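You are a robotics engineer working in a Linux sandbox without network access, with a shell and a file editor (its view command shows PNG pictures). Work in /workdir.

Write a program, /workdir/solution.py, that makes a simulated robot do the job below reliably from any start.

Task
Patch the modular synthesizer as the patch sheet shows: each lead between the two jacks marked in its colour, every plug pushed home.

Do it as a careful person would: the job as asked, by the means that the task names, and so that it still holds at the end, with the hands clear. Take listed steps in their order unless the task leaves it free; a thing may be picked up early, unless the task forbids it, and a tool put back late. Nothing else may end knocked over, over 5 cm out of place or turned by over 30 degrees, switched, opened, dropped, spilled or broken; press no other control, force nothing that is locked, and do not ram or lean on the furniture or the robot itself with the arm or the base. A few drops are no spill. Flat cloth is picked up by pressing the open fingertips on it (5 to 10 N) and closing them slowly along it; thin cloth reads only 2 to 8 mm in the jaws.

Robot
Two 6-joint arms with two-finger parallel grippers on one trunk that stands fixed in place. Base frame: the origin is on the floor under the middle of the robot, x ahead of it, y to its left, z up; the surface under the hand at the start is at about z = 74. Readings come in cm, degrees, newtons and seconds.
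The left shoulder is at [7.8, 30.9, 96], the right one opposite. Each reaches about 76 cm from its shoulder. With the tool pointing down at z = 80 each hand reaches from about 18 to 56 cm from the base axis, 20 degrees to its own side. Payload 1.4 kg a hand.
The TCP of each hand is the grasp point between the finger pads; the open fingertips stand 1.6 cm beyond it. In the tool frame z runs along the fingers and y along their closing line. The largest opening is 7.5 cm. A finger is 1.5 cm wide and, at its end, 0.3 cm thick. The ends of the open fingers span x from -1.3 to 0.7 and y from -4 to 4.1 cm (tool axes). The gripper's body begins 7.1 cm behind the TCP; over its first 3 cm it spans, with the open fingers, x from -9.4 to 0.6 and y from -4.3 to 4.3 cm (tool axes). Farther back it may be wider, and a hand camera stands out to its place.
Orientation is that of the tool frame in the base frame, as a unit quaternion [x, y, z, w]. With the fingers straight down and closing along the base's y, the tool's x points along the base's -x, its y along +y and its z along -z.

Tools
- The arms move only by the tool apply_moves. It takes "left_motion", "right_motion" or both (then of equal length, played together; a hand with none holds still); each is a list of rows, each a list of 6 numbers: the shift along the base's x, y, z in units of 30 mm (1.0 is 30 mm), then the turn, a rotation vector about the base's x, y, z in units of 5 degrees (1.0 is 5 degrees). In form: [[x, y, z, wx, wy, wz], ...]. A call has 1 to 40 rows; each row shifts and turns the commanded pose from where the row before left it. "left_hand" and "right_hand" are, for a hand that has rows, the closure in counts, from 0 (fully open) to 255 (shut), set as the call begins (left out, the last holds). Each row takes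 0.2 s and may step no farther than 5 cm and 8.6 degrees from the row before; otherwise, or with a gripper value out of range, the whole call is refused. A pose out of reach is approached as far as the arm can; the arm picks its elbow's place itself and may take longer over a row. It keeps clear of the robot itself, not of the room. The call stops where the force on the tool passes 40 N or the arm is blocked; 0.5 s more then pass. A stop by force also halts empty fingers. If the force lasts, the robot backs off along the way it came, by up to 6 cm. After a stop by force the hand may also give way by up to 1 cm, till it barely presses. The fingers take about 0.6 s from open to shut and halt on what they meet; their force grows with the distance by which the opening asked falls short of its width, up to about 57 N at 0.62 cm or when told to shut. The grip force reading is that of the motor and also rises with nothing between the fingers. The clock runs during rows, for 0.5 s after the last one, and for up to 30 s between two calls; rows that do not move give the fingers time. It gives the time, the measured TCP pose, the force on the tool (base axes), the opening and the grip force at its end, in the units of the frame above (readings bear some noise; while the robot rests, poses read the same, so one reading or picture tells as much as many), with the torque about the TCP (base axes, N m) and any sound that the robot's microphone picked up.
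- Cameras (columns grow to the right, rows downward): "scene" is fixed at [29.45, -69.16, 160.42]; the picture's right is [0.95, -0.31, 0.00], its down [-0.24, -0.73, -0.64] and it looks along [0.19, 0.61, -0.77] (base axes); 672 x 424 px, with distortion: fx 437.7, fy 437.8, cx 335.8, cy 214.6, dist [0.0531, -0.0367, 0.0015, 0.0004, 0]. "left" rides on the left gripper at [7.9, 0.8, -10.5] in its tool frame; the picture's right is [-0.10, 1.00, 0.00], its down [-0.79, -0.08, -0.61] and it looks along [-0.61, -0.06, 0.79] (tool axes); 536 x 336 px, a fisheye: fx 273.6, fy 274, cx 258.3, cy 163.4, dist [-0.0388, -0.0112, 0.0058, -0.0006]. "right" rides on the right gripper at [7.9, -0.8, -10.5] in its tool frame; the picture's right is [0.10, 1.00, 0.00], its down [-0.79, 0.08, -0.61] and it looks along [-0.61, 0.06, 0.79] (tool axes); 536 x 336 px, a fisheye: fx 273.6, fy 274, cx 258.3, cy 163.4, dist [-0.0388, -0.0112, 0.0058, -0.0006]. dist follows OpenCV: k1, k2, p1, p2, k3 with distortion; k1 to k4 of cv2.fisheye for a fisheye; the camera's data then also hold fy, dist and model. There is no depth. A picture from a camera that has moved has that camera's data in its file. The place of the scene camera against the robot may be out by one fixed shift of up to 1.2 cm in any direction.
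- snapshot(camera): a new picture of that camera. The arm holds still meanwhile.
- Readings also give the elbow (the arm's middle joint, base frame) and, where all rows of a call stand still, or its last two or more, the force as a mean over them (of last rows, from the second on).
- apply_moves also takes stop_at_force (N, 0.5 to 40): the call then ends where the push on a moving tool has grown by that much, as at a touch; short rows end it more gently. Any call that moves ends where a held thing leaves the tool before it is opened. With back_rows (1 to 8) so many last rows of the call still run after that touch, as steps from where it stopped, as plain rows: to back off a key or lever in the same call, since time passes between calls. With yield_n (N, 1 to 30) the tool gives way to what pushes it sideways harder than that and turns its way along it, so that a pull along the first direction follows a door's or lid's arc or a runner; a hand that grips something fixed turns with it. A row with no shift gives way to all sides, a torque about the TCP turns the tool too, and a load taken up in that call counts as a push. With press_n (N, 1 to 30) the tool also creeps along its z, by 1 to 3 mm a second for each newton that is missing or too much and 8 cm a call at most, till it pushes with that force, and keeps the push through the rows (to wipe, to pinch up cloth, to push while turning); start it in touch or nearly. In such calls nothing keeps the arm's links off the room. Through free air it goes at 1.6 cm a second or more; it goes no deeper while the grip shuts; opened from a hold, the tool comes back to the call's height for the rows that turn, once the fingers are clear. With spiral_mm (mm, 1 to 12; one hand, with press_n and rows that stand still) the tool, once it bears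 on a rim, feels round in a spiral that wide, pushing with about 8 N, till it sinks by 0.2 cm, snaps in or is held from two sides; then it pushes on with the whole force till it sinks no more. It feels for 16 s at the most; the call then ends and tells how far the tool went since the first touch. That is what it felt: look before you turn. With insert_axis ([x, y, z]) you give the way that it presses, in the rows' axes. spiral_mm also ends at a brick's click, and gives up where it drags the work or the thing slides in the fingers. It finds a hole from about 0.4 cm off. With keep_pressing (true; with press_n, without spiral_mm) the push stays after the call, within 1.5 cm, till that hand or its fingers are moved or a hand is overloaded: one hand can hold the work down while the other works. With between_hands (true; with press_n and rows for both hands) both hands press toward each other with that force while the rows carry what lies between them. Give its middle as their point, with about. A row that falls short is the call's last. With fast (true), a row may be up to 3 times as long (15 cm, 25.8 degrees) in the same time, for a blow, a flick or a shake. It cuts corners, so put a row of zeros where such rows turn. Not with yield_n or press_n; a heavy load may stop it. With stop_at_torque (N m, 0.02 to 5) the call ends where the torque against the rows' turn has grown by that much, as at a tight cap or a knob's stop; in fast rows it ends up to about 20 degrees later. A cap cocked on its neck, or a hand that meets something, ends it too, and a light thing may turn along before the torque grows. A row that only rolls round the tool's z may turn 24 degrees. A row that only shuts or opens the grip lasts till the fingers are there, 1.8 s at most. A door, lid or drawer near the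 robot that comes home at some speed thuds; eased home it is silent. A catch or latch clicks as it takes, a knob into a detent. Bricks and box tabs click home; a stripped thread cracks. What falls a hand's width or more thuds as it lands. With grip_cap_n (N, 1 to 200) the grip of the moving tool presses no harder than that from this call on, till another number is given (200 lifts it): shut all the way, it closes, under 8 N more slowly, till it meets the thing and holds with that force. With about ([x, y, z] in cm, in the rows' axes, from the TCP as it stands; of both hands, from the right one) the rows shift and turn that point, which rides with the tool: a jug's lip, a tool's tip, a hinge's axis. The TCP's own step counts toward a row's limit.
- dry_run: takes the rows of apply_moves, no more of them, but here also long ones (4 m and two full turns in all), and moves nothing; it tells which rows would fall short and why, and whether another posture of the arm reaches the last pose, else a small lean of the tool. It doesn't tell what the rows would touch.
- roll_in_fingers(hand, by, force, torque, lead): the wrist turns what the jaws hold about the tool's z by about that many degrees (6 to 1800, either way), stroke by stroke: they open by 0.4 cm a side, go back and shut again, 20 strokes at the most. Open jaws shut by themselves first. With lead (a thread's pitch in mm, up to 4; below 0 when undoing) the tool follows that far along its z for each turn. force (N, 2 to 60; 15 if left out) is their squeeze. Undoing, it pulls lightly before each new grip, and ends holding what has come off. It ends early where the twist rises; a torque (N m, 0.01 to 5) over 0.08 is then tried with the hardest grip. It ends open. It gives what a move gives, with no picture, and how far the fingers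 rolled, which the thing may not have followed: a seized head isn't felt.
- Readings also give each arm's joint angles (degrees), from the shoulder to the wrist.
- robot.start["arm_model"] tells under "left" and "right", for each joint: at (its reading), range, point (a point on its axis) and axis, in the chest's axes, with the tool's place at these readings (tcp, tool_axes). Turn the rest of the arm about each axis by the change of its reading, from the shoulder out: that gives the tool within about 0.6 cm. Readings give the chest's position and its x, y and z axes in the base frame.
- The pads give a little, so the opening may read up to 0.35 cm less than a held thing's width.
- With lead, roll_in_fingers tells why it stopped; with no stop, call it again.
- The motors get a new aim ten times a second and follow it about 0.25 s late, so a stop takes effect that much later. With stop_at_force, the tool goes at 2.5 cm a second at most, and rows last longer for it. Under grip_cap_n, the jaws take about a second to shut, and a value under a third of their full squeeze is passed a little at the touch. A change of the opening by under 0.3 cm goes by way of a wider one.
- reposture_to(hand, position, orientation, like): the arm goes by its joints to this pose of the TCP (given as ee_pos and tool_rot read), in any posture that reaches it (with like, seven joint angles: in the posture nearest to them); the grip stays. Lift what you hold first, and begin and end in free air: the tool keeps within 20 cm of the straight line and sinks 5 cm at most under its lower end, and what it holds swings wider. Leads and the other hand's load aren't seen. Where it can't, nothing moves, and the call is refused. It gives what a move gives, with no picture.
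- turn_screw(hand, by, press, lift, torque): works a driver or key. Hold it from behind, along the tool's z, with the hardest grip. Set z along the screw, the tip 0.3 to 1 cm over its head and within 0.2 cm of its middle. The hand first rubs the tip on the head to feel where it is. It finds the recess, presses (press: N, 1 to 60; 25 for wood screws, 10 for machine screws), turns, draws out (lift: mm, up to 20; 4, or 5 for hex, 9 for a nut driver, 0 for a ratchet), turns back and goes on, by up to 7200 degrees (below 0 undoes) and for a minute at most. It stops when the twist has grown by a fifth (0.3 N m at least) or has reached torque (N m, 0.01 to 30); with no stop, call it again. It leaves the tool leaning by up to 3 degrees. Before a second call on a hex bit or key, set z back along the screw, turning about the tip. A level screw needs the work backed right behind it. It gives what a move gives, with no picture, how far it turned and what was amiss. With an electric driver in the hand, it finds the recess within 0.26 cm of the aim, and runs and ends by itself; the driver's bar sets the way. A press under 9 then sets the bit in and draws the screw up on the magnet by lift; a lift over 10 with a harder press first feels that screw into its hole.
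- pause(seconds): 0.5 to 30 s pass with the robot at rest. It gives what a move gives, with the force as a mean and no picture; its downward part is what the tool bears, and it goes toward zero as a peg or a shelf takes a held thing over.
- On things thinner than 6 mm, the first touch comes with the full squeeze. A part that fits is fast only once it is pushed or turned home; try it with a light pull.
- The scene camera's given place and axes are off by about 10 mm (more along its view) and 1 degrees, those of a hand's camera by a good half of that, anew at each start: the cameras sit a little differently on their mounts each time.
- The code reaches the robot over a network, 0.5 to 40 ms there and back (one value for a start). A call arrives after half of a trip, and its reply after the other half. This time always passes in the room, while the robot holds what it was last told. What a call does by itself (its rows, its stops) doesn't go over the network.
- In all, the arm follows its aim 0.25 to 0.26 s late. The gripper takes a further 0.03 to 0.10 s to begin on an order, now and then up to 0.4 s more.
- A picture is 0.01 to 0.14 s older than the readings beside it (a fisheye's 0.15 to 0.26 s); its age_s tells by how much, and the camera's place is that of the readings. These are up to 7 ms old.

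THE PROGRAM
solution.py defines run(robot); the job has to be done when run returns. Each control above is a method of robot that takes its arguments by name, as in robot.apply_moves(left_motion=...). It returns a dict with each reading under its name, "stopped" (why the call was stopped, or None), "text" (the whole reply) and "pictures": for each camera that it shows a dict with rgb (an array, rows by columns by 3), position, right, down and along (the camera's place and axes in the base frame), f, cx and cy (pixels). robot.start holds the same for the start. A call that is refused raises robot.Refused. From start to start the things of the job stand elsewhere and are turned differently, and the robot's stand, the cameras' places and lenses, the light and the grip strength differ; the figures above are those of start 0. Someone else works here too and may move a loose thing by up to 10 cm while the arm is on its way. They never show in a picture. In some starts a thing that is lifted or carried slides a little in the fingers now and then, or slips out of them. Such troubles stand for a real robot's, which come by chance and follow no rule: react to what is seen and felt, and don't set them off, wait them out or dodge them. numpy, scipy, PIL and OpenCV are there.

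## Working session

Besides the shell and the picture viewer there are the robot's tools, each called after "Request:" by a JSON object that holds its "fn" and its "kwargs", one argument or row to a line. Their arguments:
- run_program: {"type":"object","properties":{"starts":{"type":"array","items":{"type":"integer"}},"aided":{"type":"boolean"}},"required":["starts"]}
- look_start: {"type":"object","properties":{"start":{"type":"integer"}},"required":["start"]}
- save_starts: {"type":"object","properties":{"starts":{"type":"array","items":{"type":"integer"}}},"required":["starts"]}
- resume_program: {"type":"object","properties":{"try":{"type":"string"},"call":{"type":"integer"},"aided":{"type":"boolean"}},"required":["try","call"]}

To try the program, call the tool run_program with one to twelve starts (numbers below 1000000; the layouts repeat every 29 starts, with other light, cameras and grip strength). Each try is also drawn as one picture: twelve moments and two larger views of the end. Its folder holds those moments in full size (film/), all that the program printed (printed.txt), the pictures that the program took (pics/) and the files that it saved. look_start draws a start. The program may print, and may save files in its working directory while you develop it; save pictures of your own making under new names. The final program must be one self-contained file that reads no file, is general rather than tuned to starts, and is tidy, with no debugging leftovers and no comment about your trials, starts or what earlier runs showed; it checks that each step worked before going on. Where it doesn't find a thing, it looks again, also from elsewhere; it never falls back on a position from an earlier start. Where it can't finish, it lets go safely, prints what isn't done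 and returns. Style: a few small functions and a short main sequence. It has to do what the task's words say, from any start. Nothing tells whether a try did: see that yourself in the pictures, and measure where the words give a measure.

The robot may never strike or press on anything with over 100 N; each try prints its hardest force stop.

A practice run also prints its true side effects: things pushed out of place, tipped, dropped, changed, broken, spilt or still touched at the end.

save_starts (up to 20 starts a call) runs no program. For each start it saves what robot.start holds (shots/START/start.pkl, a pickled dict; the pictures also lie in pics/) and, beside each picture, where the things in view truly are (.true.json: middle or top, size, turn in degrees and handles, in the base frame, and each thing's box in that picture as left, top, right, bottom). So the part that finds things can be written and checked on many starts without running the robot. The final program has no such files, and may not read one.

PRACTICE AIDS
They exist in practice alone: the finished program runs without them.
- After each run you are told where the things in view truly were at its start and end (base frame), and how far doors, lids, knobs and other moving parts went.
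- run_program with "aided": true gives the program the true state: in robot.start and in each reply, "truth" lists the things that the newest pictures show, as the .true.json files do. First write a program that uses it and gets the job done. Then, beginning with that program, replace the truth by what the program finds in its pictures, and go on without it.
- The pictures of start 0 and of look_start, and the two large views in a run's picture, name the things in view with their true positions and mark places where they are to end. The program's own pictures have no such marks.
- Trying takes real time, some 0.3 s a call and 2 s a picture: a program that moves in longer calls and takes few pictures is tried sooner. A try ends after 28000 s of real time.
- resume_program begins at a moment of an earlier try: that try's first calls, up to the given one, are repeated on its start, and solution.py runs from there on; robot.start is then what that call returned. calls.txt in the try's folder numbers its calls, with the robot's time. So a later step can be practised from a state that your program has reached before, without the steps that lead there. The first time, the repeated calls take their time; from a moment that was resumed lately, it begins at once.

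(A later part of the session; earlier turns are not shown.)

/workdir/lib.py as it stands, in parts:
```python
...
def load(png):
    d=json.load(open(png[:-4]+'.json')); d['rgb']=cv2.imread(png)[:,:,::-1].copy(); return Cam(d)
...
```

```bash
cd /workdir; cat src/2_vision.py src/3_plugs.py
```

```text
# ---------------------------------------------------------------- pictures

class View:
    """A picture from a hand's fisheye camera, with the camera's pose."""

    def __init__(self, picture, pose):
        self.rgb = np.asarray(picture["rgb"], np.float32)
        self.pose = pose
        self.focal = np.array([picture["f"], picture["fy"]])
        self.centre = np.array([picture["cx"], picture["cy"]])
        self.lens = np.r_[np.asarray(picture["dist"])[::-1], 1]

    @property
    def eye(self):
        return self.pose[:3, 3]

    def project(self, points):
        local = (points - self.eye) @ self.pose[:3, :3]
        off = np.hypot(local[..., 0], local[..., 1]) + 1e-9
        angle = np.arctan2(off, local[..., 2])
        scale = angle * np.polyval(self.lens, angle ** 2) / off
        return local[..., :2] * scale[..., None] * self.focal + self.centre

    def rays(self, pixels):
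        flat = (np.asarray(pixels, float) - self.centre) / self.focal
        angle = off = norm(flat, axis=-1, keepdims=True) + 1e-9
        for _ in range(8):
            angle = off / np.polyval(self.lens, angle ** 2)
        return np.concatenate([flat / off * np.sin(angle), np.cos(angle)], -1) @ self.pose[:3, :3].T

    def gaps(self, points, edges, normals):
        """By how many pixels points lie outside their edges."""
        return ((self.project(points) - edges) * normals).sum(1)

    def rectify(self, board, step, margin=0):
        """The picture redrawn on the plane of a board."""
        pixels = self.project(apply(board, board_grid(step, margin))).astype(np.float32)
        return cv2.remap(self.rgb, pixels, None, cv2.INTER_CUBIC)

    def tint(self, colour, slack=0):
        """How surely (0 to 1) each pixel has a lead's hue, give or take the slack. Wood is as warm as some, but paler."""
        hue, saturation, value = cv2.split(cv2.cvtColor(self.rgb, cv2.COLOR_RGB2HSV))
        middle, width = HUES[colour]
        off = np.abs((hue - middle + 180) % 360 - 180) - slack
        least = np.interp(hue, [0, 12, 27, 60, 80, 330, 360], [0.5, 0.55, 0.68, 0.4, 0.27, 0.27, 0.5])
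        return (ramp(off, width + 2, width - 2) * ramp(saturation, least - 0.04, least + 0.04)
                * ramp(saturation * value, 12, 24)).astype(np.float32)


def sample(image, pixels):
    if image.ndim == 3:
        return np.stack([sample(channel, pixels) for channel in cv2.split(image)], -1)
    return map_coordinates(image, [pixels[..., 1], pixels[..., 0]], order=1)


def peak_offset(before, at, after):
    return np.clip(0.5 * (before - after) / np.minimum(before - 2 * at + after, -1e-9), -1, 1)


def find_edges(image, pixels, normals, reach, tint=None):
    """The steepest fall (in a colour picture: change) along each normal, and its size.

    With a tint, an edge counts for more where the tint ends at it.
    """
    steps = np.arange(-reach - 0.75, reach + 0.8, 0.25)
    profile = sample(image, pixels[:, None] + steps[:, None] * normals[:, None])
    fall = profile[:, :-6] - profile[:, 6:]
    fall = cv2.GaussianBlur(norm(fall, axis=-1) if image.ndim == 3 else fall, (0, 1), 2)
    favour = 1
    if tint is not None:
        inner, outer = (sample(tint, pixels[:, None] + (steps[3:-3, None] + side) * normals[:, None]) for side in (-2, 2.5))
        favour = (0.3 + inner) * (1.25 - outer)
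    peaks = fall >= cv2.dilate(fall, np.ones((1, 3)))
    best = np.clip((fall * favour * peaks).argmax(1), 1, fall.shape[1] - 2)
    before, at, after = (fall[np.arange(len(best)), best + k] for k in (-1, 0, 1))
    found = steps[best + 3] + 0.25 * peak_offset(before, at, after)
    return pixels + found[:, None] * normals, np.where((at >= before) & (at >= after), at, 0)


def normals_of(tangents):
    return np.c_[tangents[:, 1], -tangents[:, 0]] / (norm(tangents, axis=1, keepdims=True) + 1e-12)


# ---------------------------------------------------------------- the camera on the hand

def finger_outline():
    """Points on the outline of the open fingers, and the outline's direction at them (tool axes)."""
    z = np.linspace(-3.5, 1.3, 16)
    back = np.c_[np.full(16, 0.7), 3.75 + np.interp(z, [-4, -2, 0, 1.6], [1.97, 1.09, 0.52, 0.29]), z]
    end = np.linspace((0.7, 3.97, 1.6), (0.7, 3.82, 1.6), 5)
    sole = np.linspace((0.45, 3.75, 1.6), (0, 3.75, 1.6), 4)
    z = np.linspace(1.3, -2, 14)
    front = np.c_[np.interp(z, [-2, 0, 1.6], [-3, -1.8, -0.41]), np.full(14, 3.75), z]
    parts = [(part * (1, side, 1), side) for side in (-1, 1) for part in (back, end, sole, front)]
    return (np.vstack([part for part, _ in parts]),
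            np.vstack([-side * np.gradient(part, axis=0) for part, side in parts]))


def fit_mount(pictures, nominal):
    """The camera's true pose on the hand, from the open fingers in its pictures; None if unclear."""
    view = View(pictures[0], nominal)
    darkness = 255 - np.max([np.mean(picture["rgb"], axis=2) for picture in pictures], axis=0).astype(np.float32)
    points, along = finger_outline()
    normals = normals_of(view.project(points + 0.01 * along) - view.project(points))
    shifts = np.mgrid[-1.5:1.6:0.15, -1.5:1.6:0.15, -1.5:1.6:0.15].reshape(3, -1).T
    pixels, soft = view.project(points + shifts[:, None]), cv2.GaussianBlur(darkness, (0, 0), 1)
    contrast = sample(soft, pixels - 1.5 * normals) - sample(soft, pixels + 1.5 * normals)
    hand = shift(*shifts[np.sqrt(np.maximum(contrast, 0)).sum(1).argmax()])
    for reach in (4, 2.5, 2):
        edges, contrast = find_edges(darkness, view.project(apply(hand, points)), normals, reach)
        hand, _ = adjust(hand, lambda pose: 2 * ramp(contrast, 2, 10) * view.gaps(apply(pose, points), edges, normals),
                         np.eye(4), spread(2, 2, 2, 0.3, 0.3, 0.3))
    good = (contrast > 9) & (np.abs(view.gaps(apply(hand, points), edges, normals)) < 0.8)
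    dbg("mount", hand[:3, 3], rotation_vector(hand), good.reshape(2, -1).mean(1))  #DBG
    return inv(hand) @ nominal if good.reshape(2, -1).mean(1).min() > 0.7 else None


# ---------------------------------------------------------------- the panel and the sheet

def board_grid(step, margin=0):
    x, y = np.meshgrid(np.arange(-21 - margin, 21.001 + margin, step), np.arange(-4 - margin, 19.001 + margin, step))
    return np.stack([x, y, 0 * x], -1)


class Board:
    """A flat face known by its marks: groups of (places, half the size of a mark, its discs' radius and brightness)."""

    def __init__(self, slope, height, *groups):
        self.slope, self.height = slope, height
        image = np.zeros(board_grid(0.05).shape[:2], np.float32)
        for places, _, discs in groups:
            for (x, y, _), (radius, brightness) in product(places, discs):
                cv2.circle(image, (round((x + 21) * 320), round((y + 4) * 320)), round(radius * 320), brightness, -1, shift=4)
        self.looks = {step: cv2.GaussianBlur(image, (0, 0), np.hypot(1.8, 6 * step))[::round(step * 20), ::round(step * 20)]
                      for step in (0.05, 0.1)}
        self.marks = np.vstack([np.c_[places[:, :2].round(1), np.full(len(places), half)] for places, half, _ in groups])

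    @staticmethod
    def patch(image, mark, step, margin=0):
        x, y, half = mark
        left, top, size = round((x + 21 - half) / step), round((y + 4 - half) / step), round(2 * (half + margin) / step) + 1
        return image[top:top + size, left:left + size]

    def match(self, view, pose, step, reach):
        """For each mark, how well its look matches at each shift within the reach."""
        image = view.rectify(pose, step, reach).min(2)
        return [cv2.matchTemplate(self.patch(image, mark, step, reach), self.patch(self.looks[step], mark, step),
                                  cv2.TM_CCOEFF_NORMED) for mark in self.marks]

    def fit(self, view, expected, reach):
        """Refine a pose that is off by up to the reach. Gives how many marks fit, the pose and its covariance."""
        votes = sum(cv2.dilate(np.maximum(score - 0.5, 0), np.ones((7, 7))) for score in self.match(view, expected, 0.1, reach))
        y, x = np.unravel_index(cv2.GaussianBlur(votes, (0, 0), 2).argmax(), votes.shape)
        board = expected @ shift(x * 0.1 - reach, y * 0.1 - reach, 0)
        for step, reach, scale in ((0.1, 0.8, 3), (0.1, 0.5, 1), (0.05, 0.25, 0.3)):
            points, seen = [], []
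            for (u, v, _), score in zip(self.marks, self.match(view, board, step, reach)):
                y, x = np.unravel_index(score.argmax(), score.shape)
                if score[y, x] > 0.7 and 0 < min(x, y) and max(x, y) < len(score) - 1:
                    points.append((u, v, 0))
                    seen.append((u + (x + peak_offset(*score[y, x - 1:x + 2])) * step - reach,
                                 v + (y + peak_offset(*score[y - 1:y + 2, x])) * step - reach, 0))
            if len(points) < 8:
                return 0, board, None
            pixels = view.project(apply(board, seen))
            board, doubt = adjust(board, lambda pose: (view.project(apply(pose, points)) - pixels).ravel() / scale,
                                  expected, spread(5, 5, 5, 6, 6, 6))
        return int((norm(view.project(apply(board, points)) - pixels, axis=1) < 0.7).sum()), board, doubt

    def search(self, view):
        """Find the board anywhere on the table by its jacks, and fit it."""
        spots = np.zeros(view.rgb.shape[:2], np.float32)
        for size in (9, 11, 13, 17, 21, 27):
            padded = np.pad(view.rgb.min(2), size // 2, mode="edge")
            pattern = cv2.resize(self.patch(self.looks[0.05], self.marks[0], 0.05), (size, size), interpolation=cv2.INTER_AREA)
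            spots = np.maximum(spots, cv2.matchTemplate(padded, pattern, cv2.TM_CCOEFF_NORMED))
        spots = cv2.GaussianBlur(cv2.dilate(ramp(spots, 0.55, 0.8), np.ones((5, 5))), (0, 0), 2)
        places = np.mgrid[20:95:0.8, -50:60:0.8, self.height:self.height + 1].reshape(3, -1).T
        guesses = []
        for yaw in range(-32, 33, 4):
            offsets = apply(board_at((0, 0, 0), self.slope, yaw), self.marks[:len(JACKS)] * (1, 1, 0))
            score = sample(spots, view.project(places[:, None] + offsets)).sum(1)
            guesses.append((score.max(), board_at(places[score.argmax()], self.slope, yaw)))
        guesses.sort(key=lambda guess: -guess[0])
        return max((self.fit(view, pose, 3) for _, pose in guesses[:4]), key=lambda fit: fit[0])


PANEL = Board(PANEL_SLOPE, PANEL_HEIGHT, (JACKS, 1.1, [(0.85, 1), (0.4, -0.2)]), (SCREWS, 0.5, [(0.22, 1)]))
SHEET = Board(SHEET_SLOPE, SHEET_HEIGHT, (JACKS * SHEET_SCALE, 1.2, [(0.7, -1)]), (KNOBS * SHEET_SCALE, 1.9, [(1.3, -1)]))


def read_sheet(view):
    """The two jacks that the sheet marks in each colour; None unless every jack on it is plain to see."""
    count, sheet, _ = SHEET.search(view)
    ring = np.array([(np.cos(angle), np.sin(angle), 0) for angle in np.arange(0, 6.2, np.pi / 6)])
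    around, inside = (sample(view.rgb, view.project(apply(sheet, (JACKS * SHEET_SCALE)[:, None] + radius * ring))) for radius in (1.4, 0.35))
    paper = np.percentile(around, 75, axis=(0, 1)) + 1
    hue, saturation, value = cv2.cvtColor(np.float32([inside.mean(1) / paper]), cv2.COLOR_RGB2HSV)[0].T
    dbg("sheet", count, sheet[:3, 3], paper, hue.round(), saturation * value, np.median(around / paper, axis=(1, 2)))  #DBG
    if count < 12 or np.median(around / paper, axis=(1, 2)).min() < 0.6:
        return None
    marked = {}
    for jack in np.flatnonzero(saturation * value > 0.2):
        marked.setdefault(min(HUES, key=lambda colour: abs((hue[jack] - HUES[colour][0] + 180) % 360 - 180)), []).append(jack)
    return marked if marked and all(len(jacks) == 2 for jacks in marked.values()) else None

# ---------------------------------------------------------------- the plugs

def plug_pattern(angle, step):
    """Weights that add up to 1 on a barrel lying at this heading, and to less on any other shape."""
    x, y = np.meshgrid(*[np.arange(-3, 3.001, step)] * 2)
    along, across = apply(turn(0, 0, -angle), np.stack([x, y, 0 * x], -1)).transpose(2, 0, 1)[:2]
    across = np.abs(across)
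    parts = ((1.0, (np.abs(along) < 1.4) & (across < 0.55)), (0.3, (np.abs(along + 2.3) < 0.5) & (across < 0.2)),
             (-1.0, (np.abs(along) < 2.4) & (np.abs(across - 1.3) < 0.3)), (-0.6, (np.abs(along - 2.5) < 0.5) & (across < 0.8)))
    return sum(weight * part / part.sum() for weight, part in parts).astype(np.float32) / 1.3


def spot_plugs(view, colour, panel, step=0.15):
    """The score and rough pose of the plugs of a colour that lie flat in a view, off the synthesizer."""
    x, y = np.meshgrid(np.arange(-30, 22, step) + panel[0, 3], np.arange(-32, 32, step) + view.eye[1])
    places = np.stack([x, y, 0 * x + MAT + RADIUS], -1)
    flat = cv2.remap(view.tint(colour), view.project(places).astype(np.float32), None, cv2.INTER_LINEAR)
    eye, ends = apply(inv(panel), view.eye), apply(inv(panel), places)
    crossing = eye + (ends - eye) * (eye[2] / (eye[2] - ends[..., 2:]))
    flat[(np.abs(crossing[..., 0]) < CASE_HALF_WIDTH) & (crossing[..., 1] > -3)] = 0
    angles = np.arange(-180, 180, 10)
    scores = np.array([cv2.filter2D(flat, -1, plug_pattern(angle, step)) for angle in angles])
    best, plugs = scores.max(0), []
    while best.max() > 0.6 and len(plugs) < 3:
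        row, column = np.unravel_index(best.argmax(), best.shape)
        plug = shift(*places[row, column]) @ turn(0, 0, angles[scores[:, row, column].argmax()]) @ shift(-BARREL / 2, 0, 0)
        plugs.append((best.max(), plug))
        dbg("spot", colour, best.max(), places[row, column], heading(plug[:, 0]))  #DBG
        cv2.line(best, *(np.int32((apply(plug, (x, 0, 0)) - places[0, 0])[:2] / step).tolist() for x in (-1.5, 4.5)), 0, round(2.4 / step))
    return plugs


def barrel_outline(view, plug):
    """Points of the barrel (plug axes) that make its outline in a view, and the outline's direction."""
    eye = apply(inv(plug), view.eye)
    facing, limb = np.arctan2(eye[2], eye[1]), np.arccos(min(RADIUS / norm(eye[1:]), 1))
    rear = 2 * np.pi - limb if eye[0] < 0 else -limb
    parts = [np.linspace(start, end, count + 2)[1:-1] for start, end, count in (
        ((0, -limb), (BARREL, -limb), 9), ((BARREL, -limb), (BARREL, limb), 13),
        ((BARREL, limb), (0, limb), 9), ((0, limb), (0, rear), 15))]
    parts = [np.c_[x, RADIUS * np.cos(facing + angle), RADIUS * np.sin(facing + angle)] for x, angle in map(np.transpose, parts)]
    return np.vstack(parts), np.vstack([np.gradient(part, axis=0) for part in parts])


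def centre_plug(view, tint, plug, reach):
    """Shift a plug across the line of sight, by up to the reach, onto the best patch of its colour."""
    outline = view.project(apply(plug, barrel_outline(view, plug)[0]))
    middle = apply(plug, (BARREL / 2, 0, 0))
    pixel, size = view.project(middle), view.focal[0] / norm(middle - view.eye)
    half, reach = int(np.abs(outline - pixel).max() + 0.6 * size), int(reach * size) + 1
    inside = cv2.fillConvexPoly(np.zeros((2 * half + 1,) * 2, np.uint8), cv2.convexHull(np.int32(outline - pixel + half + 0.5)), 1)
    gap = cv2.distanceTransform(1 - inside, cv2.DIST_L2, 3)
    around = (gap > 1) & (gap < 0.4 * size)
    patch = cv2.getRectSubPix(tint, (2 * (half + reach) + 1,) * 2, pixel.tolist())
    score = cv2.matchTemplate(patch, np.float32(inside / inside.sum() - around / around.sum()), cv2.TM_CCORR)
    score -= 0.1 * ((np.indices(score.shape) - reach) ** 2).sum(0) / reach ** 2
    found = pixel + np.array(np.unravel_index(score.argmax(), score.shape))[::-1] - reach
    return shift(*view.eye + view.rays(found) * norm(middle - view.eye) - middle) @ plug, score.max()


def behind_fingers(view, points, tool, opening):
    """Which points the fingers hide in a view."""
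    rays = points[:, None] + np.linspace(0, 0.5, 40)[:, None] * (view.eye - points[:, None])
    x, y, z = np.moveaxis(apply(inv(tool), rays), -1, 0)
    within = np.abs(np.abs(y) - opening / 2 - 0.3) < 0.3 + 0.15 * ramp(norm(rays - points[:, None], axis=2), 0, 1)
    return (within & (x < 0.85) & (z < 1.75) & (z < x + 2.2)).any(1)


def fit_plug(view, colour, expected, doubt, reach, tilts=(0,), hidden=lambda points: False):
    """Fit a plug's pose to its outline. Gives the share of the outline that fits, the pose and its covariance."""
    image, tint = view.rgb - 0.7 * view.rgb.mean(2, keepdims=True), view.tint(colour, slack=4)
    guesses = [centre_plug(view, tint, expected @ turn(0, tilt, 0), reach) for tilt in tilts]
    plug, score = guesses[np.argmax([score - 0.005 * abs(tilt) for (_, score), tilt in zip(guesses, tilts)])]
    for reach in (4, 3, 2, 1.5):
        points, along = barrel_outline(view, plug)
        pixels = view.project(apply(plug, points))
        normals = normals_of(view.project(apply(plug, points + 0.01 * along)) - pixels)
        normals *= np.sign(((pixels - pixels.mean(0)) * normals).sum())
        edges, contrast = find_edges(image, pixels, normals, reach, tint)
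        boot = view.project(apply(plug, np.linspace((-0.3, 0, 0), (BOOT - 0.5, 0, 0), 12)))
        size = view.focal[0] / norm(plug[:3, 3] - view.eye)
        free = (points[:, 0] > 0) | (norm(pixels[:, None] - boot, axis=2).min(1) > 0.45 * size)
        length = ramp(norm(view.project(apply(plug, points + along)) - pixels, axis=1), 0, 2) * free * (1 - hidden(apply(plug, points)))
        weight = ramp(contrast, 2, 8) * np.sqrt(length) * 4 / reach
        plug, covariance = adjust(plug, lambda pose: weight * view.gaps(apply(pose, points), edges, normals), expected, doubt)
    good = (contrast > 5) & (np.abs(view.gaps(apply(plug, points), edges, normals)) < 1.2)
    view.fit = (view.project(apply(plug, points)), edges, weight, view.gaps(apply(plug, points), edges, normals), score)  #DBG
    return length[good].sum() / (length.sum() + 1) * (score > 0.2), plug, covariance
```

```bash
cd /workdir; cat src/dbg.py build.py show.py tools.py; ls runs | tail -20; ls runs/017_start1
```

```text
# ---- development logging and replay
import pickle as _pk, time as _tm, glob as _gl, os as _os, traceback as _tb
_LOG = []; _OUT = [None]; _N = [0]; _REC = []
REPLAY = eval(_os.environ.get('REPLAY', 'None'))
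def dbg(*a, **keep):
    f = lambda x: np.array2string(np.asarray(x), precision=2, suppress_small=True, max_line_width=200) if isinstance(x, np.ndarray) else ('%.2f' % x if isinstance(x, (float, np.floating)) else str(x))
    print('[%d]' % _N[0], *map(f, a), file=_OUT[0], flush=True)
    if keep:
        _LOG.append((a[0], _N[0], {k: (dict(pose=v.pose, call=v.pic.get('call', 0), cam=v.pic.get('cam')) if isinstance(v, View) else v) for k, v in keep.items()}))
_vi = View.__init__
def _vinit(self, picture, *a, **k):
    _vi(self, picture, *a, **k); self.pic = picture
View.__init__ = _vinit
def _slim(r):
    return {**r, 'pictures': {c: {**p, 'rgb': cv2.imencode('.png', np.asarray(p['rgb'], np.uint8))[1]} for c, p in r['pictures'].items()}}
def _full(r):
    return {**r, 'pictures': {c: {**p, 'rgb': cv2.imdecode(p['rgb'], 1)} for c, p in r['pictures'].items()}}
def load_run(d):
    return _pk.load(open(d + '/log.pkl', 'rb')), _pk.load(open(d + '/rec.pkl', 'rb'))
def view_of(rec, v):
    return View(_full(rec[v['call']][2])['pictures'][v['cam']], v['pose'])
class EndOfReplay(BaseException): pass
class _Rec:
    def __init__(s, r):
        s._r = r; s._old = _pk.load(open(REPLAY[0] + '/rec.pkl', 'rb'))[:REPLAY[1] + 1] if REPLAY else []
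        s.start = _full(s._old[0][2]) if REPLAY else r.start; s.Refused = r.Refused if r else ValueError
        for c, p in s.start['pictures'].items(): p.update(call=0, cam=c)
        _REC.append(('start', {}, _slim(s.start))); s._warned = False
    def __getattr__(s, k):
        def call(**kw):
            _N[0] += 1
            if _N[0] < len(s._old):
                ok, okw, r = s._old[_N[0]]; r = _full(r)
                same = ok == k and okw.keys() == kw.keys() and all(np.shape(okw[x]) == np.shape(kw[x]) and (okw[x] == kw[x] or np.allclose(okw[x], kw[x], atol=.02)) for x in kw)
                if not same and not s._warned: dbg('  !! REPLAY DIVERGES', k, ok); s._warned = True
                if ok != k: raise EndOfReplay()
            elif s._r is None: raise EndOfReplay()
            else: r = getattr(s._r, k)(**kw)
            for c, p in r['pictures'].items(): p.update(call=_N[0], cam=c)
            _REC.append((k, kw, _slim(r)))
            extra = [l for l in r['text'].split('\n') if not l.startswith(('left_', 'right_', 'clock', 'chest', 'left joints', 'right joints', 'taken', 'stops so far'))]
            if extra or r.get('stopped'): dbg('  !!', k, r.get('stopped'), extra)
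            if r.get('truth'): _LOG.append(('truth', _N[0], r['truth']))
            return r
        return call
if 'run' in globals():
    _run = run
    def run(robot):
        _OUT[0] = open('dbg.txt', 'w'); t = _tm.time()
        try: _run(_Rec(robot))
        finally:
            print('real time %.0f s, cpu %.0f s' % (_tm.time() - t, _tm.process_time())); _pk.dump(_LOG, open('log.pkl', 'wb')); _pk.dump(_REC, open('rec.pkl', 'wb'))
"""build.py [dev|final|extra.py] [run_dir call]"""
import glob,sys
src=''.join(open(f).read() for f in sorted(glob.glob('/workdir/src/[0-9]*.py')))
mode=sys.argv[1] if len(sys.argv)>1 else 'dev'
dbg=open('/workdir/src/dbg.py').read()
open('/workdir/core.py','w').write(src+dbg)
if len(sys.argv)>2: dbg=dbg.replace("REPLAY = eval(_os.environ.get('REPLAY', 'None'))","REPLAY = ('/workdir/%s', %s)"%(sys.argv[2],sys.argv[3]))
if mode=='final': open('/workdir/solution.py','w').write(''.join(l for l in src.splitlines(True) if not l.rstrip().endswith('#DBG')).rstrip()+'\n')
elif mode=='dev': open('/workdir/solution.py','w').write(src+dbg)
else: open('/workdir/solution.py','w').write(src+open(mode).read()+dbg)
"""show.py dir from to [colour] [exclude regex]"""
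import pickle,sys,re
d=sys.argv[1]; a,b=int(sys.argv[2]),int(sys.argv[3]); name=sys.argv[4] if len(sys.argv)>4 else None; ex=sys.argv[5] if len(sys.argv)>5 else 'XXX'
T={}
try:
    for l in pickle.load(open(d+'/log.pkl','rb')):
        if l[0]=='truth' and name: T[l[1]]=[(*t['centre'],round(t['yaw']+90),t['tilt']) for t in l[2] if t['name']==name+' plug']
except Exception as e: print(e)
last=None
for line in open(d+'/dbg.txt'):
    n=int(line[1:line.index(']')]) if line[0]=='[' else -1
    if not a<=n<=b or "None ['stops so far" in line: continue
    if ' dq ' in line: line=line[:line.index(' dq ')]+line[line.index(' F '):]
    if not re.search(ex,line): print(re.sub(r'\s+',' ',line.rstrip()).replace('[ ','[')[:200])
    if n in T and T[n]!=last: print('    TRUE',T[n]); last=T[n]
import cv2, numpy as np, sys, glob
def mont(files, out, cols=2, scale=1.0, crop=None):
    ims=[cv2.imread(f) if isinstance(f,str) else f for f in files]
    if crop: ims=[i[crop[1]:crop[3],crop[0]:crop[2]] for i in ims]
    ims=[cv2.resize(i,None,fx=scale,fy=scale,interpolation=cv2.INTER_CUBIC if scale>1 else cv2.INTER_AREA) if scale!=1 else i for i in ims]
    h=max(i.shape[0] for i in ims); w=max(i.shape[1] for i in ims)
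    rows=-(-len(ims)//cols); M=np.zeros((rows*h,cols*w,3),np.uint8)
    for k,i in enumerate(ims):
        i=i.copy()
        if isinstance(files[k],str): cv2.putText(i,files[k].split('/')[-1][:-4],(3,14),0,0.5,(0,255,255),1)
        M[k//cols*h:k//cols*h+i.shape[0],k%cols*w:k%cols*w+i.shape[1]]=i
    cv2.imwrite(out,M)
def fitpic(view, half=40, k=5, flip=False):
    px,ed,w,mis=view.fit[:4]; c=px.mean(0).round().astype(int)
    im=np.pad(view.rgb[:,:,::-1].astype(np.uint8),((400,400),(400,400),(0,0)))[c[1]+400-half:c[1]+400+half,c[0]+400-half:c[0]+400+half]
    im=cv2.resize(im,None,fx=k,fy=k,interpolation=cv2.INTER_CUBIC)
    f=lambda p: tuple(((p-c+half+.5)*k-.5).round().astype(int).tolist())
    for p,e,ww in zip(px,ed,w):
        cv2.circle(im,f(p),1,(255,255,255),-1)
        if ww>.3: cv2.circle(im,f(e),2,(255,255,0),1)
    return im
def shots(d, calls, out='tmp/m.png', cols=3, scale=1.0, crop=None, rec=None):
    """montage of the snapshots of a run by call number (a range takes all snapshots in it)"""
    import pickle
    rec=rec or pickle.load(open(d+'/rec.pkl','rb')); ims=[]
    for n in calls:
        if rec[n][0]!='snapshot': continue
        im=cv2.imdecode(list(rec[n][2]['pictures'].values())[0]['rgb'],1)[:,:,::-1].copy()
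        if crop: im=im[crop[1]:crop[3],crop[0]:crop[2]].copy()
        im=cv2.resize(im,None,fx=scale,fy=scale,interpolation=cv2.INTER_CUBIC if scale>1 else cv2.INTER_AREA)
        cv2.putText(im,str(n),(3,14),0,0.5,(255,255,0),1); ims.append(im)
    mont(ims,out,cols)
008_start0
009_start0
009_start1
009_start10
010_start0
011_start0
012_start0
013_start0
014_start0
015_start0
015_start1
015_start3
016_start0
016_start1
017_start0
017_start1
017_start2
017_start3
017_start4
017_start5
calls.txt
dbg.txt
film.png
log.pkl
printed.txt
rec.pkl
solution.py
```

```bash
cd /workdir; for s in 0 1 2 3 4 5; do echo == $s; grep -E "TROUBLE|HOME|!!" runs/017_start$s/dbg.txt | grep -v "heard: snap" | cut -c1-330; done
```

```text
== 0
[43] HOME yellow 2
[45] TROUBLE no plan
[75] HOME purple 6
[102] HOME purple 5
[109]   !! apply_moves None ["right hand out of reach, approached as far as the arm can: row 22 (row 22: the arm would meet the robot's body; short by 2.2 cm and 0.0 degrees)"]
[109] TROUBLE the right arm stopped short
[119]   !! apply_moves None ["left hand out of reach, approached as far as the arm can: row 20 (row 20: the arm would meet the robot's body; short by 0.6 cm and 0.0 degrees)"]
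[119] TROUBLE the left arm stopped short
[127]   !! apply_moves None ["right hand out of reach, approached as far as the arm can: row 23 (row 23: the arm would meet the robot's body; short by 2.7 cm and 1.0 degrees)"]
[127] TROUBLE the right arm stopped short
[137]   !! apply_moves None ["left hand out of reach, approached as far as the arm can: row 20 (row 20: the arm would meet the robot's body; short by 1.0 cm and 0.0 degrees)"]
[137] TROUBLE the left arm stopped short
[155]   !! apply_moves stopped in row 6 (right hand): the force on the tool passed its limit at 40 N (the readings are from after the stop); the commanded pose is now the measured one ['stopped in row 6 (right hand): the force on the tool passed its limit at 40 N (the readings are from after the stop); the commanded pose is now 
[155] TROUBLE the right arm stopped short
[164]   !! apply_moves stopped in row 6 (right hand): the force on the tool passed its limit at 40 N (the readings are from after the stop); the commanded pose is now the measured one ['stopped in row 6 (right hand): the force on the tool passed its limit at 40 N (the readings are from after the stop); the commanded pose is now 
[164] TROUBLE the right arm stopped short
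[173]   !! apply_moves stopped in row 6 (right hand): the force on the tool passed its limit at 40 N (the readings are from after the stop); the commanded pose is now the measured one ['stopped in row 6 (right hand): the force on the tool passed its limit at 40 N (the readings are from after the stop); the commanded pose is now 
[173] TROUBLE the right arm stopped short
[182]   !! apply_moves stopped in row 6 (right hand): the force on the tool passed its limit at 40 N (the readings are from after the stop); the commanded pose is now the measured one ['stopped in row 6 (right hand): the force on the tool passed its limit at 40 N (the readings are from after the stop); the commanded pose is now 
[182] TROUBLE the right arm stopped short
[211] HOME blue 13
[213] TROUBLE no plan
[292] TROUBLE the red plug does not find its jack
[301]   !! apply_moves stopped in row 6 (left hand): the force on the tool passed its limit at 40 N (the readings are from after the stop); the commanded pose is now the measured one ['stopped in row 6 (left hand): the force on the tool passed its limit at 40 N (the readings are from after the stop); the commanded pose is now th
[301] TROUBLE the left arm stopped short
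[380] TROUBLE the red plug does not find its jack
[455] TROUBLE the red plug does not find its jack
[483] TROUBLE the red plug did not stay in its jack
[515] HOME green 11
[518] TROUBLE the right arm cannot reach [36. 22. 94.]
[524] TROUBLE the right arm cannot reach [36. 22. 94.]
[531] TROUBLE no plan
== 1
[20]   !! apply_moves stopped in row 6 (left hand): the force on the tool passed its limit at 40 N (the readings are from after the stop); the commanded pose is now the measured one ['stopped in row 6 (left hand): the force on the tool passed its limit at 40 N (the readings are from after the stop); the commanded pose is now the
[20] TROUBLE the left arm stopped short
[49] HOME yellow 2
[51] TROUBLE no plan
[83] HOME purple 6
[116] HOME purple 5
[123]   !! apply_moves None ["left hand out of reach, approached as far as the arm can: row 21 (row 21: the arm would meet the robot's body; short by 1.7 cm and 0.0 degrees)"]
[123] TROUBLE the left arm stopped short
[127] TROUBLE no plan
[183] HOME blue 13
[186] TROUBLE no plan
[230] HOME red 10
[232] TROUBLE no plan
[262] HOME green 11
[269]   !! apply_moves stopped in row 5 (left hand): the force on the tool passed its limit at 40 N (the readings are from after the stop); the commanded pose is now the measured one ['stopped in row 5 (left hand): the force on the tool passed its limit at 40 N (the readings are from after the stop); the commanded pose is now th
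[269] TROUBLE the left arm stopped short
[278]   !! apply_moves stopped in row 6 (left hand): the force on the tool passed its limit at 40 N (the readings are from after the stop); the commanded pose is now the measured one ['stopped in row 6 (left hand): the force on the tool passed its limit at 40 N (the readings are from after the stop); the commanded pose is now th
[278] TROUBLE the left arm stopped short
[284] TROUBLE no plan
== 2
[41] HOME yellow 2
[45] TROUBLE no plan
[53]   !! apply_moves stopped in row 6 (right hand): the force on the tool passed its limit at 40 N (the readings are from after the stop); the commanded pose is now the measured one ['stopped in row 6 (right hand): the force on the tool passed its limit at 40 N (the readings are from after the stop); the commanded pose is now t
[53] TROUBLE the right arm stopped short
[93] HOME purple 6
[96] TROUBLE the left arm cannot reach [ 34. -19.  95.]
[102] TROUBLE the left arm cannot reach [ 34. -19.  95.]
[120] TROUBLE no plan
[133] TROUBLE no plan
[160] HOME blue 13
[163] TROUBLE no plan
[171]   !! apply_moves stopped in row 6 (left hand): the force on the tool passed its limit at 40 N (the readings are from after the stop); the commanded pose is now the measured one ['stopped in row 6 (left hand): the force on the tool passed its limit at 40 N (the readings are from after the stop); the commanded pose is now th
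[171] TROUBLE the left arm stopped short
[218] HOME red 8
[244] HOME red 10
[271] HOME green 11
[299] HOME green 12
== 3
[43] HOME yellow 2
[45] TROUBLE no plan
[49] TROUBLE the left arm cannot reach [ 36. -17.  95.]
[55] TROUBLE the left arm cannot reach [ 36. -17.  95.]
[65]   !! apply_moves stopped in row 6 (right hand): the force on the tool passed its limit at 40 N (the readings are from after the stop); the commanded pose is now the measured one ['stopped in row 6 (right hand): the force on the tool passed its limit at 40 N (the readings are from after the stop); the commanded pose is now t
[65] TROUBLE the right arm stopped short
[142] TROUBLE the purple plug does not find its jack
== 4
[39] HOME yellow 2
[46]   !! apply_moves stopped in row 6 (left hand): the force on the tool passed its limit at 40 N (the readings are from after the stop); the commanded pose is now the measured one ['stopped in row 6 (left hand): the force on the tool passed its limit at 40 N (the readings are from after the stop); the commanded pose is now the
[46] TROUBLE the left arm stopped short
[55]   !! apply_moves stopped in row 6 (left hand): the force on the tool passed its limit at 40 N (the readings are from after the stop); the commanded pose is now the measured one ['stopped in row 6 (left hand): the force on the tool passed its limit at 40 N (the readings are from after the stop); the commanded pose is now the
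[55] TROUBLE the left arm stopped short
[61] TROUBLE no plan
[105] HOME purple 6
[168] HOME purple 5
[173]   !! apply_moves None ["right hand out of reach, approached as far as the arm can: row 26 (row 26: the arm would meet the robot's body; short by 2.8 cm and 0.0 degrees)"]
[173] TROUBLE the right arm stopped short
[180]   !! apply_moves None ["right hand out of reach, approached as far as the arm can: row 26 (row 26: the arm would meet the robot's body; short by 0.6 cm and 0.0 degrees)"]
[180] TROUBLE the right arm stopped short
[185] TROUBLE no plan
[214]   !! apply_moves stopped in row 4 (right hand): the arm was blocked; the commanded pose is now the measured one ['stopped in row 4 (right hand): the arm was blocked; the commanded pose is now the measured one']
[214] TROUBLE the right arm stopped short
[218] TROUBLE no plan
[226]   !! apply_moves stopped in row 6 (left hand): the force on the tool passed its limit at 40 N (the readings are from after the stop); the commanded pose is now the measured one ['stopped in row 6 (left hand): the force on the tool passed its limit at 40 N (the readings are from after the stop); the commanded pose is now th
[226] TROUBLE the left arm stopped short
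[235]   !! apply_moves stopped in row 6 (left hand): the force on the tool passed its limit at 40 N (the readings are from after the stop); the commanded pose is now the measured one ['stopped in row 6 (left hand): the force on the tool passed its limit at 40 N (the readings are from after the stop); the commanded pose is now th
[235] TROUBLE the left arm stopped short
[269] HOME red 8
[271] TROUBLE no plan
[327] HOME green 11
[361] HOME green 12
== 5
[42] HOME yellow 2
[68] HOME yellow 4
[76]   !! apply_moves stopped in row 6 (right hand): the force on the tool passed its limit at 40 N (the readings are from after the stop); the commanded pose is now the measured one ['stopped in row 6 (right hand): the force on the tool passed its limit at 40 N (the readings are from after the stop); the commanded pose is now t
[76] TROUBLE the right arm stopped short
[85]   !! apply_moves stopped in row 6 (right hand): the force on the tool passed its limit at 40 N (the readings are from after the stop); the commanded pose is now the measured one ['stopped in row 6 (right hand): the force on the tool passed its limit at 40 N (the readings are from after the stop); the commanded pose is now t
[85] TROUBLE the right arm stopped short
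[94]   !! apply_moves stopped in row 6 (right hand): the force on the tool passed its limit at 40 N (the readings are from after the stop); the commanded pose is now the measured one ['stopped in row 6 (right hand): the force on the tool passed its limit at 40 N (the readings are from after the stop); the commanded pose is now t
[94] TROUBLE the right arm stopped short
[103]   !! apply_moves stopped in row 6 (right hand): the force on the tool passed its limit at 40 N (the readings are from after the stop); the commanded pose is now the measured one ['stopped in row 6 (right hand): the force on the tool passed its limit at 40 N (the readings are from after the stop); the commanded pose is now 
[103] TROUBLE the right arm stopped short
[120] TROUBLE no loose purple plug is to be seen
[149] HOME blue 13
[158]   !! apply_moves stopped in row 6 (left hand): the force on the tool passed its limit at 40 N (the readings are from after the stop); the commanded pose is now the measured one ['stopped in row 6 (left hand): the force on the tool passed its limit at 40 N (the readings are from after the stop); the commanded pose is now th
[158] TROUBLE the left arm stopped short
[191] HOME blue 9
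[224] HOME red 8
[251] HOME red 10
[259]   !! apply_moves stopped in row 6 (right hand): the force on the tool passed its limit at 40 N (the readings are from after the stop); the commanded pose is now the measured one ['stopped in row 6 (right hand): the force on the tool passed its limit at 40 N (the readings are from after the stop); the commanded pose is now 
[259] TROUBLE the right arm stopped short
[268]   !! apply_moves stopped in row 6 (right hand): the force on the tool passed its limit at 40 N (the readings are from after the stop); the commanded pose is now the measured one ['stopped in row 6 (right hand): the force on the tool passed its limit at 40 N (the readings are from after the stop); the commanded pose is now 
[268] TROUBLE the right arm stopped short
[294]   !! apply_moves stopped in row 4 (right hand): the arm was blocked; the commanded pose is now the measured one ['stopped in row 4 (right hand): the arm was blocked; the commanded pose is now the measured one']
[294] TROUBLE the right arm stopped short
[298] TROUBLE no plan
[306]   !! apply_moves stopped in row 6 (left hand): the force on the tool passed its limit at 40 N (the readings are from after the stop); the commanded pose is now the measured one ['stopped in row 6 (left hand): the force on the tool passed its limit at 40 N (the readings are from after the stop); the commanded pose is now th
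[306] TROUBLE the left arm stopped short
[336] HOME green 11
[343]   !! apply_moves stopped in row 6 (left hand): the force on the tool passed its limit at 40 N (the readings are from after the stop); the commanded pose is now the measured one ['stopped in row 6 (left hand): the force on the tool passed its limit at 40 N (the readings are from after the stop); the commanded pose is now th
[343] TROUBLE the left arm stopped short
[371] HOME green 12
```

View /workdir/runs/017_start5/film.png

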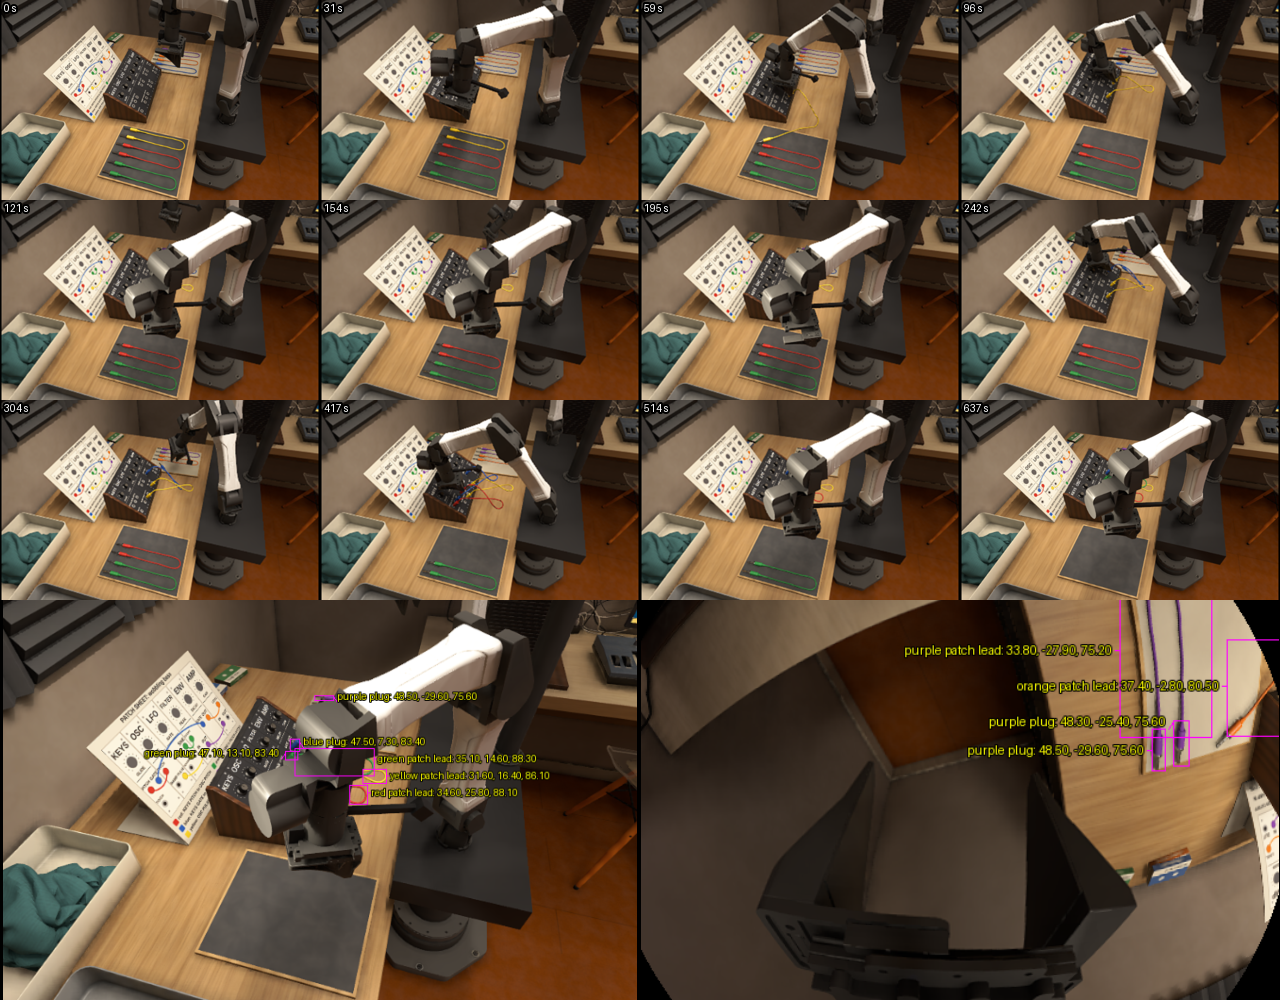

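```bash
cd /workdir; python3 show.py runs/017_start4 196 217 blue "errors|marks"; echo; python3 show.py runs/017_start5 279 297 orange "errors|marks"; python3 - <<'E'
import pickle
s=pickle.load(open('shots/0/start.pkl','rb'))
print(s['arm_model']['left']['range'], s['arm_model']['right']['range'])
print(s['arm_model']['left']['point'])
E
```

```text
    TRUE [(39.9, 4.4, 90.4, -10, 35), (45.2, -12.0, 75.7, -52, 82)]
[196] held 0.65 True 1.26 [0.2 0.02 0.9 ] [53.73 0. ] tip [-5.7 0.83 -0.66]
[196] try (0, 0) 0
[197] move right 5 [41.51 2.45 88.81] err [-0.21 0.61 -0.28] [0.18 -1.18 -0.09] F [-0.1 -0.1 2.7] w 1.26
    TRUE [(42.6, 4.1, 86.3, -11, 39), (45.2, -11.8, 75.6, -28, 90)]
[198] held 0.71 True 1.26 [0.2 0.02 0.9 ] [53.93 0.01] tip [-0.72 0.65 -0.37]
[198] trim [0.65 -0.37] [0.91 -0.39]
[199] trim [-0.03 0.16] [1.51 -0.72]
    TRUE [(43.1, 3.4, 86.0, -11, 41), (45.2, -11.9, 75.6, -28, 90)]
[200] trim [-0.06 0.21] [1.68 -1.22]
    TRUE [(43.1, 3.4, 85.9, -11, 41), (45.2, -11.9, 75.6, -29, 90)]
[201] trim [-0.22 -0.06] [1.88 -1.83]
    TRUE [(42.9, 3.3, 85.7, -11, 41), (45.2, -12.0, 75.6, -29, 90)]
[202] trim [0.16 -0.11] [-0.59 -1.21]
    TRUE [(43.0, 3.7, 85.7, -11, 41), (45.3, -12.0, 75.6, -28, 90)]
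[204] move right 4 [42.14 2.14 87.31] err [-0.76 0.08 0.59] [-0.36 -0.03 -0.04] F [-10.3 -8.4 0.7] w 1.26
    TRUE [(43.3, 3.6, 84.9, -11, 41), (45.3, -12.1, 75.6, -28, 90)]
[205] held 0.81 True 1.26 [0.18 0.01 0.9 ] [50.85 0.08] tip [0.92 0.02 0.01]
[208] move right 5 [42.04 2.45 86.94] err [-0.47 0.53 -0.42] [0.01 -0.86 0.13] F [8.9 6.9 0.1] w 2.41
    TRUE [(43.2, 3.5, 84.8, -14, 42), (45.3, -12.1, 75.6, -29, 90)]
[209] regrip [0.17 0.21 -0.78 -0.1 -0.68 0.25]
[211] push 24 False [1. -0.37 -0.71 0.05 -1.88 -1.54] [-14. -5.3 17.3] 1.31
    TRUE [(43.3, 3.6, 84.7, -13, 43), (45.3, -12.1, 75.6, -28, 90)]
[212] push 36 False [1.47 -0.49 -0.61 0.2 -2.34 -1.93] [-15.9 -2. 25.4] 1.31
    TRUE [(43.5, 3.6, 84.4, -13, 43), (45.3, -12.2, 75.6, -28, 90)]
[213] push 44 False [1.98 -0.81 -0.89 -0.09 -2.21 -2.49] [-15.3 2.2 30.5] 1.30
    TRUE [(43.5, 3.6, 84.4, -13, 43), (45.3, -12.1, 75.6, -27, 90)]
[214] !! apply_moves stopped in row 4 (right hand): the arm was blocked; the commanded pose is now the measured one ['stopped in row 4 (right hand): the arm was blocked; the commanded pose is now the 
    TRUE [(43.6, 3.6, 84.3, -13, 43), (45.3, -12.1, 75.6, -27, 90)]
[214] TROUBLE the right arm stopped short
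[216] move right 5 [38.52 1.37 97.13] err [0.05 -0.68 -0.87] [-0.95 0.35 -0.1 ] F [-0.2 -1.2 -3.2] w 2.38
    TRUE [(43.8, 3.4, 84.6, -15, 36), (45.3, -12.1, 75.6, -29, 90)]
[217] move right 8 [33.68 -21.3 98.13] err [0.32 -0.58 -0.87] [-0.8 -0.72 -0.25] F [4.5 3.5 1.9] w 7.50

[279] move right 27 [42.36 -2.35 93.09] err [-0.03 0.04 -0.13] [0.32 -0.17 0.66] F [-8.9 -3.6 -1.5] w 1.28
    TRUE []
[280] held 0.91 True 1.28 [0.68 0.02 0.96] [48.68 -0.15] tip [-6.17 -0.29 -0.02]
[280] try (0, 0) 0
[281] move right 5 [45.49 -2.14 88.61] err [0.05 -0.1 -0.13] [0.2 -0.43 0.61] F [-11.8 -4.4 -1.2] w 1.28
[282] held 0.91 True 1.28 [0.69 0.03 0.96] [48.73 -0.43] tip [-0.79 0.01 -0.02]
[282] trim [0.01 -0.02] [-1.6 0.75]
[283] move right 5 [46.42 -2.15 87.21] err [-0.55 -0.08 0.73] [-0.3 0.47 0.75] F [-14.7 -5.1 0.5] w 1.28
[284] held 0.91 True 1.28 [0.67 0.03 0.96] [48.97 -0.12] tip [0.87 -0.05 -0.05]
[287] move right 9 [45.81 -2.11 86.85] err [-0.16 -0.13 -0.5 ] [0.08 1.16 0.17] F [9.9 4.4 -0.6] w 2.38
[288] regrip [0.37 -0.44 -0.29 0.01 1.22 -0.5 ]
[290] push 24 False [1.12 -0.55 -0.06 0.29 0.17 -0.45] [-10.5 0.2 15.6] 1.29
[291] push 36 False [1.62 -0.68 0.08 0.51 -0.12 -0.66] [-15.2 0.4 23.2] 1.29
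[292] push 44 False [1.98 -0.74 0.09 0.6 -0.23 -0.94] [-19.8 -1. 26.6] 1.29
[293] push 50 False [2.43 -1.02 -0.17 0.5 0.07 -1.47] [-18.2 2.4 30.4] 1.29
[294] !! apply_moves stopped in row 4 (right hand): the arm was blocked; the commanded pose is now the measured one ['stopped in row 4 (right hand): the arm was blocked; the commanded pose is now the 
[294] TROUBLE the right arm stopped short
[296] move right 5 [43.66 -2.72 96.95] err [0.7 -0.27 -1.05] [-0.96 -1. -1. ] F [-0.1 -0.8 -3.3] w 2.37
[297] move right 6 [37.87 -16.63 97.81] err [0.48 -0.34 -1.19] [-1.18 -1.36 -0.99] F [5.8 4.2 2.1] w 7.47
[[-148.0, 173.0], [-88.0, 118.0], [0.0, 0.0], [2.0, 175.0], [-88.0, 88.0], [2.0, 178.0], [-118.0, 118.0]] [[-148.0, 173.0], [-88.0, 118.0], [0.0, 0.0], [2.0, 175.0], [-88.0, 88.0], [2.0, 178.0], [-118.0, 118.0]]
[[6.0, 30.0, -4.09], [7.8, 30.87, 0.0], [7.8, 30.87, 0.0], [10.56, 32.21, 26.22], [33.02, 43.09, 29.89], [36.56, 44.81, 22.48], [33.0, 43.08, 18.96]]
```

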